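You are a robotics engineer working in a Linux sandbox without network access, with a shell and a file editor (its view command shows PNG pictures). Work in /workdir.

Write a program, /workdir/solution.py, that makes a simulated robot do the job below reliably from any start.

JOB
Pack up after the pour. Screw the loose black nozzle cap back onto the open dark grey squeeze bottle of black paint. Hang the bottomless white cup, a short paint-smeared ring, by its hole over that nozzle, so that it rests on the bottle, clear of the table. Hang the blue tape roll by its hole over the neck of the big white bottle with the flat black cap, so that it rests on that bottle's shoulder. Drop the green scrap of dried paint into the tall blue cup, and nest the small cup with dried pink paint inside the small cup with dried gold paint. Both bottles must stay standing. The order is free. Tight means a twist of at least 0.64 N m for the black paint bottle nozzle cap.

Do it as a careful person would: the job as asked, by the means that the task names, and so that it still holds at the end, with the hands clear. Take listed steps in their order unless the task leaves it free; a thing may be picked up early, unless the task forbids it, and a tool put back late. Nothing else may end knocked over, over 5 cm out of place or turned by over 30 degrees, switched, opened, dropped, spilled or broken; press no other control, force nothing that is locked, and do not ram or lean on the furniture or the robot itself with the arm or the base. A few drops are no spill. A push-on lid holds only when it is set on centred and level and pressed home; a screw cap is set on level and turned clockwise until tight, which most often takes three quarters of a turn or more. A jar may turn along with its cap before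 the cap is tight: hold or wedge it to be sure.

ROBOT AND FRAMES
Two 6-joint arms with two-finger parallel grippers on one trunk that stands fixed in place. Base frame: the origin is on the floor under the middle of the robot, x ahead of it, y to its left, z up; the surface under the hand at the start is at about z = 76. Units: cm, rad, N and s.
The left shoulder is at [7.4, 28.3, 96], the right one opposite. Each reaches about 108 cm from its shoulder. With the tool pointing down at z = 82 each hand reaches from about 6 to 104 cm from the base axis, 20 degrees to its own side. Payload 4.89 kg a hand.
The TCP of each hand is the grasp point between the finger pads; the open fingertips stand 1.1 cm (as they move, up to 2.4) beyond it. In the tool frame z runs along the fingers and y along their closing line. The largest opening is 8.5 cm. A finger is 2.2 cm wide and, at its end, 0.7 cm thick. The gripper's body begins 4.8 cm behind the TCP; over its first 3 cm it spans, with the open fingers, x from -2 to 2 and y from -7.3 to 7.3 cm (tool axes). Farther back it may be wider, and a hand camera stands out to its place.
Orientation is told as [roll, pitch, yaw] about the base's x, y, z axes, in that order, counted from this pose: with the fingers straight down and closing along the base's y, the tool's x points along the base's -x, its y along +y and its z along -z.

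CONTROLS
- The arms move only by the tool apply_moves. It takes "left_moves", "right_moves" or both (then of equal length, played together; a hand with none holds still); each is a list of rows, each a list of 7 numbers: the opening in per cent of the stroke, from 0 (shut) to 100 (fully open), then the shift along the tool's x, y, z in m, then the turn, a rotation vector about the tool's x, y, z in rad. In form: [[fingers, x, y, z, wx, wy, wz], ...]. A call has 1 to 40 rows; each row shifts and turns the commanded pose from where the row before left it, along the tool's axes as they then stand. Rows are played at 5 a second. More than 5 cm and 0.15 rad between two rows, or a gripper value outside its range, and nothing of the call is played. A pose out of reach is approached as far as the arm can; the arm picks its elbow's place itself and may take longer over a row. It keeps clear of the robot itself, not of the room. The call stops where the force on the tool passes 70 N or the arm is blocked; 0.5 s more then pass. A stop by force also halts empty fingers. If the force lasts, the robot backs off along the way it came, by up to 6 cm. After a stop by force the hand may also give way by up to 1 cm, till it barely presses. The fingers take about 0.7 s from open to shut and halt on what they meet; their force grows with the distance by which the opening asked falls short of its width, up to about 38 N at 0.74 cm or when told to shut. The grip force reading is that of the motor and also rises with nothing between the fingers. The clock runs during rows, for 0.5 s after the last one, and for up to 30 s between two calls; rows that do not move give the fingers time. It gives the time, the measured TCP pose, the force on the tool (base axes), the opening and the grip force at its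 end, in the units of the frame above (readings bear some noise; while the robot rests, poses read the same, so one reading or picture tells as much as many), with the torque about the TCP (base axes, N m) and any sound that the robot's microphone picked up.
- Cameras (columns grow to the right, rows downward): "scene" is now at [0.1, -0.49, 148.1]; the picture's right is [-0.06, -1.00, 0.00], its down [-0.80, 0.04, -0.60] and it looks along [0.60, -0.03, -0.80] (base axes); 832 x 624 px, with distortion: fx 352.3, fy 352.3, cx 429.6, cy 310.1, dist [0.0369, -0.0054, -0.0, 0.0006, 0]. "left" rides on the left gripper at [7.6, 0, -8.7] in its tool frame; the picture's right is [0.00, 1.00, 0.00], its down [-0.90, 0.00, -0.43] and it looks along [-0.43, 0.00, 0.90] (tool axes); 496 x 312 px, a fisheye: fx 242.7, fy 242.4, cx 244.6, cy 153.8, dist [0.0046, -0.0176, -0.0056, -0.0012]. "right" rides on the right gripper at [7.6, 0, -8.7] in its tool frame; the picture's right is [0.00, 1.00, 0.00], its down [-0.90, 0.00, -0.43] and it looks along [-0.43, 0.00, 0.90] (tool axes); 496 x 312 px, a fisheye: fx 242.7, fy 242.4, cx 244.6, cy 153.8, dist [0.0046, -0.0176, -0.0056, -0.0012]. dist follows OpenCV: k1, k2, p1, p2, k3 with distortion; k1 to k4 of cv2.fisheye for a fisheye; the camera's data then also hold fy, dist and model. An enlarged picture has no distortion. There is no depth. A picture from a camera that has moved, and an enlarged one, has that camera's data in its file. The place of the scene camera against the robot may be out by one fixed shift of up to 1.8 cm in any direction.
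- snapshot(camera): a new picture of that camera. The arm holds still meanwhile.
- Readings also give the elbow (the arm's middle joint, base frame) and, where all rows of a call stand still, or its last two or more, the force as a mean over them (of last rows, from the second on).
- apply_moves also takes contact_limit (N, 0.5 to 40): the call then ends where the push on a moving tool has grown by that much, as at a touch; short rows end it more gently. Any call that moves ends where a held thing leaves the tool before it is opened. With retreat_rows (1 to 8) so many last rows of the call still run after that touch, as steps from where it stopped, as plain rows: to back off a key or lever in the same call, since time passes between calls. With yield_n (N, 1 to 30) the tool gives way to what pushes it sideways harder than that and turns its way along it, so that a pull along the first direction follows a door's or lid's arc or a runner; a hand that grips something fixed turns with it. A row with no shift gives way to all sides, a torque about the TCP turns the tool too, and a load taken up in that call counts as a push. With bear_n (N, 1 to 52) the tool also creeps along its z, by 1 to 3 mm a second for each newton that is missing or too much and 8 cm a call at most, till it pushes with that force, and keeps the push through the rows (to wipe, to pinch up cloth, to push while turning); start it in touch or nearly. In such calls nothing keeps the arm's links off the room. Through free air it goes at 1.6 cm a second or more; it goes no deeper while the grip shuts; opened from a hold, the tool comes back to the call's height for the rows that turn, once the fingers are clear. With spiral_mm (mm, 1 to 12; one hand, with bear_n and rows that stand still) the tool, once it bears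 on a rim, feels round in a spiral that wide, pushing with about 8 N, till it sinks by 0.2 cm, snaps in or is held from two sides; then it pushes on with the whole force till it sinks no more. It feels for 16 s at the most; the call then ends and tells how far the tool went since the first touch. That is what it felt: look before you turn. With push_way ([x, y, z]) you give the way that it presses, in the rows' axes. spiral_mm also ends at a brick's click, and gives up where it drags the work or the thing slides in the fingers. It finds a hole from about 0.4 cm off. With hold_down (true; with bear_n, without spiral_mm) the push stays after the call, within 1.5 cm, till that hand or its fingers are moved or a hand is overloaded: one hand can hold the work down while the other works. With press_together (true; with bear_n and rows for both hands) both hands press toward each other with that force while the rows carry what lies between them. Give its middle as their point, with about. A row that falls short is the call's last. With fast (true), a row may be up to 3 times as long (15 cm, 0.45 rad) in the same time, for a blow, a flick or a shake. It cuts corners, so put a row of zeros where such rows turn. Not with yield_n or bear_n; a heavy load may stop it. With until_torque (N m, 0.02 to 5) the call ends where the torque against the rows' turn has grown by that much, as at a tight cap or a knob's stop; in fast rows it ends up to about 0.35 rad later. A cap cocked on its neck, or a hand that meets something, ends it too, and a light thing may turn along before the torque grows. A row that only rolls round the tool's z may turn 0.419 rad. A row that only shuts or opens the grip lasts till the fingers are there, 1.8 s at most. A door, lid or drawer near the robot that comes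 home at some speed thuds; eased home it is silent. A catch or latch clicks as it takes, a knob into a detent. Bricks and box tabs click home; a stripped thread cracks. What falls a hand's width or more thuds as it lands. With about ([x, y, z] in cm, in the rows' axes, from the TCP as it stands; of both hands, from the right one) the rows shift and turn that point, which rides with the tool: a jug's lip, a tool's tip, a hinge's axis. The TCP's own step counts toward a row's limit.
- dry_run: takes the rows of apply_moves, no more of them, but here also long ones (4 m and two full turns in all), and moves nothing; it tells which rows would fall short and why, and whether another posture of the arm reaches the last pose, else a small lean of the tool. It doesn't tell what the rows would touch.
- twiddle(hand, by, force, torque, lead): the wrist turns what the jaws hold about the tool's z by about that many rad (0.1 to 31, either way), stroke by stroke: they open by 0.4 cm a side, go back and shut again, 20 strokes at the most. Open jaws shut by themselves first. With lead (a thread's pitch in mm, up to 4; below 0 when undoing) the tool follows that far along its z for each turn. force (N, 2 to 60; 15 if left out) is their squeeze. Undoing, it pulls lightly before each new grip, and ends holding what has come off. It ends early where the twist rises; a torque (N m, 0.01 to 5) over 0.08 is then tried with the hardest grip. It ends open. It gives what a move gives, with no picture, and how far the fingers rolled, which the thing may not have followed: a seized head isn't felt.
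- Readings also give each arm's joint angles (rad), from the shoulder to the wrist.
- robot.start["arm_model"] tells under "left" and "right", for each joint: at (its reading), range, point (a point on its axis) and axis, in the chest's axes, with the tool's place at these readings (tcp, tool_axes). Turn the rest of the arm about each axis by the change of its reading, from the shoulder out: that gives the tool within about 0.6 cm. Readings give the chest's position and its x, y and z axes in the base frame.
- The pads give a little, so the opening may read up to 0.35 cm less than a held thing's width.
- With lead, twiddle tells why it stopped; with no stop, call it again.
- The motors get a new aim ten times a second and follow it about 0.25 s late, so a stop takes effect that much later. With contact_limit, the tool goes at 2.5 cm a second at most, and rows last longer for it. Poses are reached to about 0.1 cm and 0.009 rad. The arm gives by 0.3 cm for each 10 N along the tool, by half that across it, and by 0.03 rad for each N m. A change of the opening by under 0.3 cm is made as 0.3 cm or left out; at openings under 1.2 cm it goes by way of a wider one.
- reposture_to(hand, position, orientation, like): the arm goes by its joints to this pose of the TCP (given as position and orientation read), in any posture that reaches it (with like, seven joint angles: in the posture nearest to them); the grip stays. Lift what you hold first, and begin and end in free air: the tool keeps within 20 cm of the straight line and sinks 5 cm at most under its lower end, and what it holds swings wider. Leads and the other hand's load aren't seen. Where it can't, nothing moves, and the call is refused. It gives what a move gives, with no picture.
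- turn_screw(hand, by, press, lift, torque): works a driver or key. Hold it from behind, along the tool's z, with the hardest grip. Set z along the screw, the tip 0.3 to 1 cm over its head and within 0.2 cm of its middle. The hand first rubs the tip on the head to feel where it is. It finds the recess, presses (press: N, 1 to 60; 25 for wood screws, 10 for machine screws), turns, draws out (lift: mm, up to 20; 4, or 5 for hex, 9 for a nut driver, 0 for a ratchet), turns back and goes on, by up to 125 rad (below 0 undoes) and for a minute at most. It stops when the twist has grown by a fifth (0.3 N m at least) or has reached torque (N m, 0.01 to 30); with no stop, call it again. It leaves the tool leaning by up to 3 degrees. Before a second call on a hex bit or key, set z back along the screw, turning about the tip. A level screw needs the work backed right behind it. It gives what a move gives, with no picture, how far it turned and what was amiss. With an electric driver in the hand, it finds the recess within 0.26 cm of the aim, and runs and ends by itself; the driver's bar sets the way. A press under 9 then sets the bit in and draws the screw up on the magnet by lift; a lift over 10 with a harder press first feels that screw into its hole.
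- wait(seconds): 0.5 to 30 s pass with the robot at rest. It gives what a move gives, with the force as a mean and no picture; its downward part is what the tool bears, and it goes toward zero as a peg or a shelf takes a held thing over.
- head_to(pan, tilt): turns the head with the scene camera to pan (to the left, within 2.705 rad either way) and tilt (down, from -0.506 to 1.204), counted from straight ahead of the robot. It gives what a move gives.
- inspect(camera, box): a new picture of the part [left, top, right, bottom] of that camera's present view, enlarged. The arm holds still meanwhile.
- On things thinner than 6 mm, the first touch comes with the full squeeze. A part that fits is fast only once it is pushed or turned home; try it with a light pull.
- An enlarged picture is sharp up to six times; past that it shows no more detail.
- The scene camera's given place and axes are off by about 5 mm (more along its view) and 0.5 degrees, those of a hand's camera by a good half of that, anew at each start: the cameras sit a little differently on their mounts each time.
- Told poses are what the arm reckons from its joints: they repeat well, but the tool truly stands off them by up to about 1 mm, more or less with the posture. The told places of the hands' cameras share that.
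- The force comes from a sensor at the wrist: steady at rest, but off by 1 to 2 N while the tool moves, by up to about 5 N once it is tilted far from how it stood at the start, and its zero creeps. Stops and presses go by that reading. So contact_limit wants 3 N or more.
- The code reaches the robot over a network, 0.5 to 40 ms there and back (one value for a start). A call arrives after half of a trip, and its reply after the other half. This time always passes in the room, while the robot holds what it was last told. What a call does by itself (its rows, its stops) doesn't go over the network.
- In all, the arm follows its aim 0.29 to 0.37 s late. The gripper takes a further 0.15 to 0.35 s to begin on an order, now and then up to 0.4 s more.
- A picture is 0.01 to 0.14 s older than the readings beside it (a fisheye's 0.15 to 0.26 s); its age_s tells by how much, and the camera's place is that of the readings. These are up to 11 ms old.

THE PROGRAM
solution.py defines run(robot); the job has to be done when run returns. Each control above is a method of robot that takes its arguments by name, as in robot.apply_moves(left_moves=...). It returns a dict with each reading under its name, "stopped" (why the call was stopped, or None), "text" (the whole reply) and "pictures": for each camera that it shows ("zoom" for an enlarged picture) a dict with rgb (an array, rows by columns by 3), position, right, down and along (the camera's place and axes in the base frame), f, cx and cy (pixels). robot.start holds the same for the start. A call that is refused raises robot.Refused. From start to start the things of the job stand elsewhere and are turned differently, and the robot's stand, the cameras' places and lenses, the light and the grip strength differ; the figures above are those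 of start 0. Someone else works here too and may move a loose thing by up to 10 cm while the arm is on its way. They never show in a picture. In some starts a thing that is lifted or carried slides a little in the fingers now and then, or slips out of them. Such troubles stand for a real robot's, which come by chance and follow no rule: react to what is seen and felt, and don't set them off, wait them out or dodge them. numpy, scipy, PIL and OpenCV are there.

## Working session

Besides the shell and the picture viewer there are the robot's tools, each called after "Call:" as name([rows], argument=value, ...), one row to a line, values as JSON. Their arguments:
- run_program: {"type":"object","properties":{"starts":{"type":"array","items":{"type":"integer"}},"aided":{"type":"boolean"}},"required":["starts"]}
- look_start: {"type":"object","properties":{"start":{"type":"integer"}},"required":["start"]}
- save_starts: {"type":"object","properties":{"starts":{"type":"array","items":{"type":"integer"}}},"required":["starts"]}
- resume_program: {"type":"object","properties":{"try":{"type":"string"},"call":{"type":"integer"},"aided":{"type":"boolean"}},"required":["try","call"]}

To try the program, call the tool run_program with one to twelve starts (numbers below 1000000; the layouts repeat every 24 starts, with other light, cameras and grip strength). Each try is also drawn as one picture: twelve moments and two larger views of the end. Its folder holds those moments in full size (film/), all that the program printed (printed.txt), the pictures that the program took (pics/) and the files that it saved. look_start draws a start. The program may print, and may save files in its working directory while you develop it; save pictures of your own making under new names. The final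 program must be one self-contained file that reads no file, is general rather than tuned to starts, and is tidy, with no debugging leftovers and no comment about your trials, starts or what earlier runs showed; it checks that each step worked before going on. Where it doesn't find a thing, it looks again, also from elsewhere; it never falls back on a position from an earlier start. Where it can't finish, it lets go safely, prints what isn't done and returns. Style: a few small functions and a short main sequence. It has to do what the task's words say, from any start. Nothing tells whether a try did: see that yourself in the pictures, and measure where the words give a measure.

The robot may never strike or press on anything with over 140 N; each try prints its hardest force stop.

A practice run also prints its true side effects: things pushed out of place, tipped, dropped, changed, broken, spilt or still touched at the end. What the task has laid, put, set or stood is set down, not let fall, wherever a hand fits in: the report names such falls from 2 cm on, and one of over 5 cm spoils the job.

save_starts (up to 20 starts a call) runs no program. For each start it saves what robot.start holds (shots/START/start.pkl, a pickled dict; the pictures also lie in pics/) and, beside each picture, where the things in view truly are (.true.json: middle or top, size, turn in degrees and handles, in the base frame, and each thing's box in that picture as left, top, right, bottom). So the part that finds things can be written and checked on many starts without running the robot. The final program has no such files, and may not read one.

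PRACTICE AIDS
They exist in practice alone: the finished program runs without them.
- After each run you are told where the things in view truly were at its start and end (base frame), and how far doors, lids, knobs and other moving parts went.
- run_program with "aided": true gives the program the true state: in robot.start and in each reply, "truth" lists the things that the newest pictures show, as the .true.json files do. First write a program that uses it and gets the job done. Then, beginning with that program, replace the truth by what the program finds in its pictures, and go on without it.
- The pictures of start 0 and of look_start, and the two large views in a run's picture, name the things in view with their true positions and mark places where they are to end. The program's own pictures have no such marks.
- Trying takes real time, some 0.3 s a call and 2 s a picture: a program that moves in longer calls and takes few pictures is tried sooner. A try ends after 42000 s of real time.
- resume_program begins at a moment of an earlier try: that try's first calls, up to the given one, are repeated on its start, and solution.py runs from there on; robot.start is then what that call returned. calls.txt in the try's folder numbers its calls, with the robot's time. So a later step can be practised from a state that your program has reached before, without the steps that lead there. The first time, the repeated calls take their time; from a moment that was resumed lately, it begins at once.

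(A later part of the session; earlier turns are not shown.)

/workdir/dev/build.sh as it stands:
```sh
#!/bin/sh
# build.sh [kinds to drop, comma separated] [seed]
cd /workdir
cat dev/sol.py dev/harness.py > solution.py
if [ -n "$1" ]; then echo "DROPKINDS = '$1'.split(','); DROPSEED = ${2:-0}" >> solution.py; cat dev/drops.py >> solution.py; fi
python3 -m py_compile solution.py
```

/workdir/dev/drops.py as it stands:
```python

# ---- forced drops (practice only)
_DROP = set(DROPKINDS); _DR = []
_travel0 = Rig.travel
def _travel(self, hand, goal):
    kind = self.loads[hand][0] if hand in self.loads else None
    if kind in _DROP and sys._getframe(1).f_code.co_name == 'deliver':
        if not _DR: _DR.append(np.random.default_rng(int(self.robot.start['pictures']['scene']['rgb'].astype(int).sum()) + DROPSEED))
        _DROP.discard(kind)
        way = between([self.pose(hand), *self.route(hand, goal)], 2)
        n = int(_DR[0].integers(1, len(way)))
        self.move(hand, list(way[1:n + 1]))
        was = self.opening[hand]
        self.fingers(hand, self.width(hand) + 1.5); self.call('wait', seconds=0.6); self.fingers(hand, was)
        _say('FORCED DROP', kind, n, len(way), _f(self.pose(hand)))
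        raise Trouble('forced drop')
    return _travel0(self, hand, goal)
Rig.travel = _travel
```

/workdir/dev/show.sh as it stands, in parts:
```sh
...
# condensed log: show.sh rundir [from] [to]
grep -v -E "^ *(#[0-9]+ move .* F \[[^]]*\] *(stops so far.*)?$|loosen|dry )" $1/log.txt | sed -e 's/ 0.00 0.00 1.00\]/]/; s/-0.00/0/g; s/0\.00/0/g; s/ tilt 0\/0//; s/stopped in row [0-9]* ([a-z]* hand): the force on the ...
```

```bash
cd /workdir && python3 dev/story.py 'runs/023_*' | cut -c1-900
```

```text
== runs/023_start26 real 1342 cpu 143 robot 857.5
   cap#20 screw_on#21 deliver#40 DROP @(-4.7,5.2,106.0,t0)WRONG[-14.94 -77.08 -27.04]t85 !could not get round cap @(-4.7,5.2,106.0,t0)WRONG[9.84 10.17 -27.55]t83 !no hand has room or reach nudge#124 !no hand has room or reach @(-4.7,5.2,106.0,t0)WRONG[-14.96 -77.71 -27.57]t85 !no hand has room or reach nudge#181 @(-4.7,5.2,106.0,t0)WRONG[9.66 9.86 -27.65]t83 !no hand has room or reach nudge#207 !no hand has room or reach @(-4.7,5.2,106.0,t0)WRONG[-14.96 -77.60 -27.50]t85 !no hand has room or reach nudge#269 @(-4.7,5.2,106.0,t0)WRONG[-14.90 -76.99 -27.14]t85 !could not get round cap @(-4.7,5.2,106.0,t0)WRONG[-14.94 -77.40 -27.33]t85 !could not get round cap @(-4.7,5.2,106.0,t0)WRONG[-0.96 -44.74 -29.76]t86 !no hand has room or reach nudge#403 !no hand has room or reach FAIL
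   scrap#407 deliver#418 DROP @(9.3,8.8,76.6,t175) !no hand has room or reach nudge#433 !no hand has room or reach @(9.3,8.8,76.6,t175) !no hand has room or reach nudge#440 !no hand has room or reach @(9.3,8.8,76.6,t175) !no hand has room or reach nudge#447 !no hand has room or reach @(9.3,8.8,76.6,t175) !no hand has room or reach nudge#454 !no hand has room or reach @(9.3,8.8,76.6,t175) !no hand has room or reach nudge#461 !no hand has room or reach @(9.3,8.8,76.6,t175) !no hand has room or reach nudge#468 !no hand has room or reach @(9.3,8.8,76.6,t175) !no hand has room or reach nudge#475 !no hand has room or reach @(9.3,8.8,76.6,t175) !no hand has room or reach nudge#482 !no hand has room or reach FAIL
   pink#486 deliver#498 DROP @(-10.8,-8.9,79.0,t0) deliver#523 OK
   tape#535 deliver#557 DROP @(-12.1,-34.7,77.2,t0) deliver#580 OK
== runs/023_start27 real 888 cpu 54 robot 542.2
   cap#20 screw_on#21 deliver#48 DROP @(10.1,11.0,77.6,t127) !no hand has room or reach nudge#64 !no hand has room or reach @(10.1,11.0,77.6,t127) !no hand has room or reach nudge#69 !no hand has room or reach @(10.1,11.0,77.6,t127) !no hand has room or reach nudge#74 !no hand has room or reach @(10.1,11.0,77.6,t127) !no hand has room or reach nudge#79 !no hand has room or reach @(10.1,11.0,77.6,t127) !no hand has room or reach nudge#84 !no hand has room or reach @(10.1,11.0,77.6,t127) !no hand has room or reach nudge#89 !no hand has room or reach @(10.1,11.0,77.6,t127) !no hand has room or reach nudge#94 !no hand has room or reach @(10.1,11.0,77.6,t127) !no hand has room or reach nudge#99 !no hand has room or reach FAIL
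   scrap#102 deliver#114 DROP @(-5.5,13.7,76.6,t175) !no hand has room or reach nudge#129 @(-5.5,13.7,76.6,t175) !no hand has room or reach nudge#141 @(-5.5,13.7,76.6,t175) !no hand has room or reach nudge#153 @(-5.5,13.7,76.6,t175) !no hand has room or reach nudge#165 @(-5.5,13.7,76.6,t175) !no hand has room or reach nudge#177 @(-5.5,13.7,76.6,t175) !no hand has room or reach nudge#189 @(-5.5,13.7,76.6,t175) !no hand has room or reach nudge#201 @(-5.5,13.7,76.6,t175) !no hand has room or reach nudge#213 FAIL
   pink#222 deliver#240 DROP deliver#262 OK
   tape#274 deliver#286 DROP @(-2.1,-37.8,77.2,t0) deliver#309 OK
== runs/023_start28 real 1377 cpu 73 robot 824.2
   cap#20 screw_on#21 deliver#40 DROP @(-11.2,2.1,77.6,t127)WRONG[-10.26 -59.37 -0.01]t114 !could not get round cap @(-11.2,2.1,77.6,t127) put_down#112 @(-10.7,25.8,78.3,t0) screw_on#122 deliver#141 OK
   scrap#160 deliver#171 DROP @(-12.9,14.2,76.6,t0) deliver#196 OK
   pink#208 deliver#220 DROP @(3.1,-11.9,78.6,t81) !no hand has room or reach nudge#235 @(3.1,-11.9,78.6,t81) !no hand has room or reach nudge#247 @(3.1,-11.9,78.6,t81) !no hand has room or reach nudge#259 @(3.1,-11.9,78.6,t81) !no hand has room or reach nudge#271 @(3.1,-11.9,78.6,t81) !no hand has room or reach nudge#283 @(3.1,-11.9,78.6,t81) !no hand has room or reach nudge#295 @(3.1,-11.9,78.6,t81) !no hand has room or reach nudge#307 @(3.1,-11.9,78.6,t81) !no hand has room or reach nudge#319 FAIL
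   tape#328 deliver#340 DROP OK
   ring#351 deliver#362 DROP @(4.8,-10.0,77.9,t0) !no hand has room or reach nudge#377 !no hand has room or reach @(4.8,-10.0,77.9,t0) !could not get round ring @(4.9,-10.2,77.9,t0) deliver#452 OK
== runs/023_start29 real 2407 cpu 169 robot 1461.3
   cap#20 screw_on#21 deliver#40 DROP @(-5.6,33.2,77.6,t127) put_down#66 @(-10.4,30.2,78.3,t0) screw_on#90 !no hand has room or reach put_down#137 @(-11.6,31.9,78.3,t0) screw_on#161 !no hand has room or reach put_down#207 @(-10.2,31.8,78.3,t0) screw_on#231 !no hand has room or reach put_down#289 @(-10.9,32.1,78.3,t0) screw_on#313 !no hand has room or reach put_down#359 @(-10.9,32.0,78.3,t0) screw_on#383 !no hand has room or reach put_down#429 @(-10.8,31.8,78.3,t0) screw_on#453 !no hand has room or reach put_down#499 @(-10.5,32.1,78.3,t0) screw_on#523 !no hand has room or reach put_down#581 FAIL
   scrap#589 !stopped in row 4 (left hand): held~s now the measured one @(-11.7,11.4,76.6,t0) deliver#620 DROP @(-10.6,6.4,76.6,t175) deliver#645 OK
   pink#657 deliver#669 DROP @(-20.6,-19.6,78.5,t14)WRONG[15.95 -16.72 1.56]t169 !could not get round pink @(-20.6,-19.5,78.5,t14)WRONG[5.83 -6.32 -0.15]t84 !lost sight of pink @(-20.6,-19.5,78.5,t14)WRONG[14.95 -14.21 0.14]t81 !lost sight of pink @(-20.6,-19.4,78.5,t14)WRONG[16.32 -15.60 1.48]t78 !could not get round pink @(-20.6,-19.4,78.5,t14)WRONG[14.09 -18.23 0.82]t101 !could not get round pink @(-20.6,-19.3,78.5,t14)WRONG[12.54 -16.58 0.12]t81 !could not get round pink @(-20.6,-19.3,78.5,t14)WRONG[15.95 -16.88 1.80]t171 !lost sight of pink @(-20.6,-19.2,78.5,t14)WRONG[15.08 -14.45 0.12]t81 !could not get round pink FAIL
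   tape#987 deliver#999 DROP @(-3.2,-33.7,77.2,t0) deliver#1022 OK
== runs/023_start30 real 1762 cpu 121 robot 1078.1
   cap#20 screw_on#21 deliver#40 DROP @(-6.0,9.7,78.3,t0) screw_on#56 deliver#75 OK
   scrap#94 deliver#105 DROP @(-15.5,7.9,76.6,t0) deliver#130 OK
   pink#142 deliver#154 DROP @(-20.7,-27.3,75.6,t85)WRONG[10.71 5.42 3.04]t81 !lost sight of pink @(-21.6,-27.1,72.8,t74)WRONG[6.86 6.48 6.02]t83 !lost sight of pink @(0.1,-52.9,2.6,t80)WRONG[-10.10 31.01 76.02]t81 !lost sight of pink @(0.1,-52.9,2.6,t80)WRONG[-10.07 31.01 76.02]t81 !lost sight of pink @(0.1,-52.9,2.6,t80)WRONG[-6.11 16.44 76.02]t81 !could not get round pink @(0.1,-52.9,2.6,t80)WRONG[-10.13 31.00 76.02]t81 !lost sight of pink @(0.1,-52.9,2.6,t80)WRONG[-6.70 28.24 74.60]t66 !lost sight of pink @(0.1,-52.9,2.6,t80)WRONG[-10.10 30.99 76.01]t81 !lost sight of pink FAIL
   tape#359 deliver#371 DROP @(-14.2,-71.0,77.2,t0) deliver#399 OK
   ring#410 deliver#427 DROP @(17.1,-17.3,79.7,t98) put_down#453 !right hand fell short @(-6.6,-103.9,79.5,t98)WRONG[39.09 101.55 0.53]t106 !lost sight of ring @(-6.6,-103.9,79.5,t98)WRONG[-6.94 50.84 -4.43]t94 !lost sight of ring @(-6.6,-103.9,79.5,t98)WRONG[39.22 101.61 0.34]t106 !lost sight of ring @(-6.6,-103.9,79.5,t98)WRONG[40.16 103.53 0.83]t108 !could not get round ring @(-6.6,-103.9,79.5,t98)WRONG[36.67 103.07 0.97]t97 !could not get round ring @(-6.6,-103.9,79.5,t98)WRONG[38.83 101.96 2.55]t108 !lost sight of ring @(-6.6,-103.9,79.5,t98)WRONG[40.16 99.40 -0.04]t96 !could not get round ring FAIL
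== runs/023_start31 real 1001 cpu 77 robot 605.8
   cap#20 screw_on#21 deliver#40 DROP @(5.9,2.6,77.6,t127) !no hand has room or reach nudge#60 !no hand has room or reach @(5.9,2.6,77.6,t127)WRONG[-27.35 38.56 0.17]t113 !no hand has room or reach nudge#92 @(5.9,2.6,77.6,t127) !no hand has room or reach nudge#110 !no hand has room or reach @(5.9,2.6,77.6,t127) !no hand has room or reach nudge#120 !no hand has room or reach @(5.9,2.6,77.6,t127) !no hand has room or reach nudge#130 !no hand has room or reach @(5.9,2.6,77.6,t127) !no hand has room or reach nudge#140 !no hand has room or reach @(5.9,2.6,77.6,t127) !no hand has room or reach nudge#150 !no hand has room or reach @(5.9,2.6,77.6,t127) !no hand has room or reach nudge#160 !no hand has room or reach FAIL
   scrap#164 deliver#175 DROP @(8.2,19.6,76.6,t175) !no hand has room or reach nudge#192 !no hand has room or reach @(8.2,19.6,76.6,t175) !no hand has room or reach nudge#202 !no hand has room or reach @(8.2,19.6,76.6,t175) !no hand has room or reach nudge#212 !no hand has room or reach @(8.2,19.6,76.6,t175) !no hand has room or reach nudge#222 !no hand has room or reach @(8.2,19.6,76.6,t175) !no hand has room or reach nudge#232 !no hand has room or reach @(8.2,19.6,76.6,t175) !no hand has room or reach nudge#242 !no hand has room or reach @(8.2,19.6,76.6,t175) !no hand has room or reach nudge#252 !no hand has room or reach @(8.2,19.6,76.6,t175) !no hand has room or reach nudge#262 !no hand has room or reach FAIL
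   pink#267 deliver#285 DROP @(-9.9,-8.6,78.6,t80) deliver#308 !lost sight of gold put_down#313 @(-10.9,27.5,79.0,t0) deliver#337 OK
   tape#349 deliver#361 DROP @(-5.3,-39.2,77.2,t0) deliver#384 OK
== runs/023_start32 real 1713 cpu 110 robot 1108.7
   cap#20 screw_on#21 deliver#40 DROP @(-1.1,28.6,78.3,t0) screw_on#56 deliver#75 OK
   scrap#94 deliver#105 DROP @(-4.8,-2.3,76.6,t178) !no hand has room or reach nudge#120 @(-4.8,-2.3,76.6,t178) !no hand has room or reach nudge#132 @(-4.8,-2.3,76.6,t178) !no hand has room or reach nudge#144 @(-4.8,-2.3,76.6,t178) !no hand has room or reach nudge#156 @(-4.8,-2.3,76.6,t178) !no hand has room or reach nudge#168 @(-4.8,-2.3,76.6,t178) !no hand has room or reach nudge#180 @(-4.8,-2.3,76.6,t178) !no hand has room or reach nudge#192 @(-4.8,-2.3,76.6,t178) !no hand has room or reach nudge#204 FAIL
   pink#213 deliver#225 DROP @(-3.5,-11.8,78.6,t80) !lost sight of pink @(-3.5,-11.8,78.6,t80) put_down#264 @(-9.9,-5.3,78.6,t80) put_down#286 @(-10.2,-7.3,78.6,t81) put_down#308 @(-10.0,-5.2,78.6,t81) put_down#330 @(-8.6,-7.5,78.6,t80) put_down#352 @(-9.7,-5.4,78.6,t80) put_down#374 @(-8.4,-7.6,78.6,t80) put_down#396 FAIL
   tape#405 deliver#423 DROP @(-1.3,-39.0,77.2,t0) deliver#446 OK
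   ring#457 deliver#468 DROP @(18.6,-2.3,79.8,t98)WRONG[17.98 -5.78 0.82]t105 !lost sight of ring @(18.6,-2.3,79.8,t98)WRONG[-39.63 57.23 -1.57]t104 !lost sight of ring @(18.6,-2.3,79.8,t98)WRONG[18.34 -5.98 0.18]t105 !could not get round ring @(18.6,-2.3,79.8,t98)WRONG[13.13 0.93 0.32]t104 !could not get round ring @(18.6,-2.3,79.8,t98) !no hand has room or reach nudge#585 !ring can be neither taken nor push~ither taken nor pushed @(18.6,-2.3,79.8,t98) !no hand has room or reach nudge#596 !ring can be neither taken nor push~ither taken nor pushed @(18.6,-2.3,79.8,t98)WRONG[17.48 -5.35 1.67]t105 !lost sight of ring @(18.6,-2.3,79.8,t98) !no hand has room or reach nudge#629 !ring can be neither taken nor push~ither taken nor pushed FAIL
== runs/023_start33 real 1323 cpu 76 robot 852.9
   cap#20 screw_on#21 deliver#40 DROP @(-1.3,30.7,78.3,t0) screw_on#56 deliver#75 OK
   scrap#94 deliver#105 DROP @(-8.1,16.5,76.6,t175) deliver#130 OK
   pink#142 deliver#154 DROP @(-6.7,-7.3,78.5,t81) put_down#179 @(-8.9,-6.9,78.5,t81) put_down#201 @(-8.7,-6.8,78.5,t81) put_down#223 @(-8.8,-6.9,78.5,t81)WRONG[-0.42 -0.06 1.18]t168 !fingers missed pink @(-8.8,-6.9,78.5,t81) !could not get round pink @(-8.8,-6.9,78.5,t81) !lost sight of pink @(-8.8,-6.9,78.5,t81) !lost sight of pink @(-8.8,-6.9,78.5,t81) !could not get round pink FAIL
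   tape#396 deliver#408 DROP @(-3.9,-36.6,77.2,t0) deliver#431 OK
   ring#442 deliver#453 DROP @(7.2,-14.6,77.9,t0) !no hand has room or reach nudge#464 !no hand has room or reach @(7.2,-14.6,77.9,t0) !no hand has room or reach nudge#469 !no hand has room or reach @(7.2,-14.6,77.9,t0) !no hand has room or reach nudge#474 !no hand has room or reach @(7.2,-14.6,77.9,t0)WRONG[-0.68 0.01 1.11]t99 !no hand has room or reach nudge#479 !no hand has room or reach @(7.2,-14.6,77.9,t0)WRONG[-0.68 0.01 1.11]t99 !no hand has room or reach nudge#484 !no hand has room or reach @(7.2,-14.6,77.9,t0) !no hand has room or reach nudge#489 !no hand has room or reach @(7.2,-14.6,77.9,t0)WRONG[-0.67 0.01 1.11]t99 !no hand has room or reach nudge#494 !no hand has room or reach @(7.2,-14.6,77.9,t0) !no hand has room or reach nudge#499 !no hand has room or reach FAIL
```

```bash
cd /workdir && sed -n '/FORCED DROP pink/,/#262/p' runs/023_start33/log.txt | grep -v -E "loosen|dry |track pink (0.8|2) " | sed -e 's/-0.00/0/g; s/0\.00/0/g; s/stopped in row [0-9]* ([a-z]* hand): the force on the tool changed.*/TOUCH/' | cut -c1-150 | head -120; echo; sed -n '/put_down (right) #453/,/arrived/p' runs/023_start30/log.txt | cut -c1-330
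```

```text
    FORCED DROP pink 12 16 [40.39 -9.54 95.34 0 0.01 -0.71]
    !! deliver Trouble('forced drop')
  free_hands () #159 t=307
    #161 fingers left [40.39 -9.54 95.34 0 0.01 -0.71] w 7.64 0.0 F [-0.6, -0.4, -0.4] 
    #162 move left [40.32 -9.48 103.34 0 0.01 -0.71] w 7.64 0.1 F [-0.2, -0.6, -0.7] 
    #163 move left [39.91 52.01 113.82 -0.01 0 0] w 7.64 0.0 F [-0.5, -0.1, -0.5] 
  arrived (pink) #163 t=319
    #165 move right [43.91 -12.02 94.96 0 0 0] w 8.52 0.1 F [0.3, -0.1, 0.5] 
    -> False
  survey ((pink)) #166 t=323
    #167 move right [39.86 -51.94 114.06 0 0 0] w 8.52 0.0 F [0.1, 0.8, 0.2] 
    hunt pink (0.59,[43.34 2.56 78.63 0.59 0.79 0.16]) ERR [0.04 -0.14 0.13] tilt 81/81
    track pink 1.5 (0.35,[43.28 2.44 78.63 0.63 0.76 0.16]) ERR [-0.02 -0.26 0.13] tilt 81/81
    confirm pink (0.48,[42.77 2.59 79.30 0.57 0.80 0.20]) ERR [-0.53 -0.11 0.80] tilt 79/81
    TRUE pink rel -6.7 -7.3 z 78.5 tilt 81 found ERR [-0.53 -0.11 0.80] tilt 79/81
  pick (pink) #169 t=327
    approach (pink,(left,right),(-60,-45,-37,-30,-22,-15,0,15)) #169 t=327
      choose (right,[44.05 4.39 80.13 0 -0.38 0.95]) room [2.29] wall 62.12
      #171 move right [41.90 1.28 89.31 0 -0.38 0.95] w 8.52 0.0 F [0.6, -0.1, 1.0] 
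      track pink 1.5 (0.29,[42.85 1.90 79.22 0.50 0.85 0.16]) ERR [-0.45 -0.80 0.72] tilt 81/81
      #173 move right [43.52 3.09 83.30 0 -0.38 0.95] w 8.52 0.1 F [0.7, -0.2, 1.5] 
      track pink 1.5 (0.33,[43.11 2.50 78.73 0.58 0.79 0.22]) ERR [-0.19 -0.20 0.23] tilt 77/81
      #175 move right [44.60 4.45 79.44 0 -0.38 0.95] w 8.52 0.1 F [0.8, -0.7, 0.6] 
      track pink 1.5 (0.29,[43.08 2.16 78.55 0.55 0.80 0.22]) ERR [-0.22 -0.54 0.05] tilt 77/81
      #177 move right [44.50 4.43 79.24 0.01 -0.39 0.95] w 8.52 0.0 F [0.7, 0.0, 1.2] 
      -> right
    #178 fingers right [44.53 4.44 79.33 0.01 -0.39 0.95] w 5.92 10.8 F [0.5, 0.3, 4.0] 
    #179 move right [44.53 4.42 85.25 0.01 -0.39 0.95] w 5.88 9.8 F [0.9, -0.3, 0.6] 
    -> right
  put_down (right) #179 t=345
    choose (right,[40.55 2.85 81.28 0 -0.80 0.52]) room [3.33] wall 62.12
    #181 move right [40.50 2.84 86.29 -0.01 -0.80 0.53] w 5.88 10.0 F [1.5, -1.1, 0.7] 
    #182 move right [40.61 2.89 81.28 0 -0.80 0.52] w 5.88 9.9 F [1.3, -0.2, 1.0] 
    let_go (right) #182 t=351
      #183 fingers right [40.62 2.89 81.28 0 -0.81 0.53] w 7.51 0.1 F [1.2, -0.2, 1.1] 
      #184 move right [40.60 2.91 89.29 0 -0.81 0.53] w 7.51 0.0 F [1.3, -1.0, -0.2] 
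  arrived (pink) #184 t=355
    #185 move right [39.73 -51.89 114.18 0 0 -0.01] w 7.47 0.1 F [-0.2, 0.4, 0.4] 
    #187 move right [43.95 -12.00 94.96 0 0.01 0] w 8.52 0.2 F [0.0, 0.5, 0.2] 
    -> False
  survey ((pink)) #188 t=364
    #189 move right [39.90 -52.10 114.07 0 0 0] w 8.48 0.1 F [0.2, 0.6, 0.2] 
    hunt pink (0.43,[41.21 2.89 78.63 0.86 0.49 0.16]) ERR [0.11 -0.21 0.13] tilt 81/81
    track pink 1.5 (0.31,[41.04 2.96 78.63 0.86 0.49 0.16]) ERR [-0.06 -0.14 0.13] tilt 81/81
    confirm pink (0.43,[41.20 3.05 78.52 0.82 0.51 0.25]) ERR [0.10 -0.05 0.02] tilt 76/81
    TRUE pink rel -8.9 -6.9 z 78.5 tilt 81 found ERR [0.10 -0.05 0.02] tilt 76/81
  pick (pink) #191 t=368
    approach (pink,(left,right),(-60,-45,-37,-30,-22,-15,0,15)) #191 t=368
      choose (right,[43.10 4.22 79.47 0 -0.26 0.55]) room [2.28] wall 62.12
      #193 move right [41.23 2.89 89.07 -0.01 -0.27 0.55] w 8.48 0.0 F [0.9, -0.6, 0.7] 
      track pink 1.5 (0.29,[41.14 3.06 78.52 0.83 0.50 0.25]) ERR [0.04 -0.04 0.02] tilt 76/81
      #195 move right [42.32 3.76 83.23 0 -0.27 0.56] w 8.48 0.1 F [1.4, -0.1, 1.0] 
      track pink 1.5 (0.27,[41.22 3.03 78.40 0.87 0.49 0.11]) ERR [0.12 -0.07 -0.10] tilt 84/81
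      #197 move right [43.01 4.15 79.49 0.01 -0.26 0.55] w 8.48 0.0 F [0.7, 0.0, 1.3] 
      track pink 1.5 (0.22,[41.14 3.01 78.56 0.88 0.47 0.13]) ERR [0.04 -0.09 0.06] tilt 82/81
      #199 move right [43.01 4.25 79.70 0 -0.26 0.55] w 8.52 0.1 F [0.5, -0.2, 0.6] 
      -> right
    #200 fingers right [42.99 4.25 79.79 0 -0.27 0.55] w 5.92 10.5 F [0.5, -0.5, 0.9] 
    #201 move right [42.96 4.22 85.71 0 -0.27 0.55] w 5.88 10.1 F [0.8, 0.0, 0.5] 
    -> right
  put_down (right) #201 t=386
    choose (right,[40.37 2.74 81.56 0 -0.80 0.52]) room [3.53] wall 62.12
    #203 move right [40.36 2.71 86.59 0.01 -0.80 0.52] w 5.88 9.6 F [1.8, -0.8, 0.9] 
    #204 move right [40.38 2.71 81.69 0 -0.80 0.53] w 5.88 9.7 F [1.6, -0.7, 1.0] stopped in row 13 (right hand): the force on the tool change TOUCH
    let_go (right) #204 t=392
      #205 fingers right [40.37 2.71 81.69 0 -0.80 0.53] w 7.47 0.0 F [1.5, -0.9, 1.1] 
      #206 move right [40.41 2.72 89.65 0 -0.80 0.53] w 7.47 0.2 F [1.7, -0.7, -0.1] 
  arrived (pink) #206 t=395
    #207 move right [39.99 -51.97 114.17 0 0.01 0] w 7.47 0.0 F [0.2, 0.5, 0.5] 
    #209 move right [44.01 -12.08 94.90 0 0 0] w 8.48 0.1 F [0.1, 0.5, 0.1] 
    -> False
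  survey ((pink)) #210 t=404
    #211 move right [39.96 -52.08 113.95 0 0 0] w 8.48 0.0 F [0.3, 0.7, 0.4] 
    hunt pink (0.42,[41.39 3.09 78.63 0.85 0.50 0.16]) ERR [0.09 -0.11 0.13] tilt 81/81
    track pink 1.5 (0.26,[40.67 3.68 78.60 0.74 0.65 0.16]) ERR [-0.63 0.48 0.10] tilt 81/81
    confirm pink (0.39,[40.89 3.13 79.18 0.82 0.51 0.27]) ERR [-0.41 -0.07 0.68] tilt 74/81
    TRUE pink rel -8.7 -6.8 z 78.5 tilt 81 found ERR [-0.41 -0.07 0.68] tilt 74/81
  pick (pink) #213 t=408
    approach (pink,(left,right),(-60,-45,-37,-30,-22,-15,0,15)) #213 t=408
      choose (right,[42.77 4.30 80.19 0 -0.26 0.56]) room [2.47] wall 62.12
      #215 move right [40.59 2.99 90.04 0 -0.26 0.56] w 8.48 0.1 F [0.7, -0.5, 0.3] 
      track pink 1.5 (0.27,[40.94 2.86 79.18 0.82 0.50 0.27]) ERR [-0.36 -0.34 0.68] tilt 74/81
      #217 move right [42.30 3.69 83.53 0 -0.26 0.56] w 8.48 0.1 F [0.7, -0.4, 1.3] 
      track pink 1.5 (0.37,[41.27 3.06 78.63 0.85 0.49 0.17]) ERR [-0.03 -0.14 0.13] tilt 80/81
      #219 move right [43.13 4.29 79.63 0 -0.26 0.56] w 8.48 0.1 F [0.5, -0.3, 1.0] 
      track pink 1.5 (0.27,[41.46 3.17 78.63 0.88 0.44 0.17]) ERR [0.16 -0.03 0.13] tilt 80/81
      #221 move right [43.34 4.28 79.61 0 -0.26 0.56] w 8.48 0.1 F [0.5, -0.3, 0.5] 
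      -> right
    #222 fingers right [43.35 4.27 79.68 0.01 -0.26 0.56] w 5.88 8.9 F [-0.2, 0.0, 0.7] 
    #223 move right [43.34 4.32 85.65 0.01 -0.26 0.56] w 5.88 10.0 F [0.7, 0.0, -0.1] 
    -> right
  put_down (right) #223 t=425
    choose (right,[40.31 2.61 81.64 0 -0.80 0.52]) room [3.40] wall 62.12
    #225 move right [40.29 2.61 86.64 0 -0.80 0.52] w 5.88 9.7 F [1.7, -0.8, 0.3] 
    #226 move right [40.29 2.60 81.70 0 -0.80 0.52] w 5.88 9.5 F [1.5, -0.6, 1.2] stopped in row 13 (right hand): the force on the tool change TOUCH
    let_go (right) #226 t=431
      #227 fingers right [40.29 2.60 81.70 0 -0.80 0.52] w 7.47 0.1 F [1.4, -0.7, 1.3] 
      #228 move right [40.33 2.59 89.70 0 -0.80 0.52] w 7.47 0.1 F [1.6, -0.5, 0.1] 
  arrived (pink) #228 t=434
    #229 move right [39.95 -51.98 114.11 0 0 0] w 7.47 0.0 F [0.1, 0.9, 0.2] 
    #231 move right [43.75 -12.06 94.83 -0.01 0 0.01] w 8.52 0.1 F [-0.2, 0.8, -0.3] 
    -> False
  survey ((pink)) #232 t=444
    #233 move right [39.86 -52.10 113.90 0 0 0] w 8.52 0.0 F [0.3, 1.1, 0.1] 
    hunt pink (0.45,[41.30 2.89 78.63 0.89 0.43 0.16]) ERR [0.10 -0.21 0.13] tilt 81/81
    track pink 1.5 (0.28,[41.49 3.10 78.97 0 0 -1.00]) ERR [0.29 0 0.47] tilt 180/81
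    confirm pink (0.37,[40.78 3.04 79.68 -0.19 -0.06 -0.98]) ERR [-0.42 -0.06 1.18] tilt 168/81
    TRUE pink rel -8.8 -6.9 z 78.5 tilt 81 found ERR [-0.42 -0.06 1.18] tilt 168/81
  pick (pink) #235 t=448
    approach (pink,(left,right),(-60,-45,-37,-30,-22,-15,0,15)) #235 t=448
      choose (right,[40 2.68 78.35 0 -0.65 0.58]) room [2.19] wall 62.12
      #237 move right [35.12 -0.53 86.41 0 -0.65 0.58] w 8.52 0.1 F [1.3, -0.6, 1.3] 
      track pink 1.5 (0.45,[40.39 2.71 78.78 0.91 0.39 0.16]) ERR [-0.81 -0.39 0.28] tilt 81/81
      #239 move right [35.12 -0.55 86.46 0 -0.65 0.58] w 8.52 0.0 F [1.3, -0.6, 1.4] 
      choose (right,[42.77 3.74 79.56 0 -0.26 0.47]) room [2.53] wall 62.12
      #241 move right [40.43 2.64 89.27 0 -0.26 0.47] w 8.52 0.0 F [0.3, 0.1, 0.2] 
      track pink 1.5 (0.35,[41.74 3.22 78.00 0.89 0.42 0.16]) ERR [0.54 0.12 -0.50] tilt 81/81
      #243 move right [42.20 3.50 83.60 0 -0.26 0.46] w 8.52 0.0 F [0.5, 0.1, 1.0] 
      track pink 1.5 (0.38,[41.24 3.01 78.55 0.90 0.41 0.16]) ERR [0.04 -0.09 0.05] tilt 81/81
      #245 move right [43.13 3.89 79.65 0 -0.25 0.46] w 8.52 0.0 F [0.3, -0.2, 1.0] 

  put_down (right) #453 t=796
    dry right hand would fall short: row 6, 7, 8, 9 (row 6: the arm would meet the other arm; short by 1.8 cm and 0.10
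    choose (right,[28.54 2.21 79.38 0.00 0.80 2.62]) room [4.45] wall 51.88
    #456 move right [30.64 1.70 112.21 -0.00 0.81 2.42] w 5.59 11.4 F [-0.6, 0.4, 0.1] 
    !! put_down Trouble('the right hand fell short')
  free_hands () #456 t=802
    #458 move right [30.56 1.71 112.43 -0.00 0.81 2.42] w 5.59 11.4 F [-0.4, 0.4, -0.4] 
    #459 move right [40.09 -52.10 114.11 -0.00 0.00 0.00] w 5.59 11.3 F [0.6, 0.5, 0.1] 
  arrived (ring) #459 t=811
```

```bash
cd /workdir && sh dev/build.sh && rm -rf runs/017_* runs/019_* && echo ok
```

```text
ok
```

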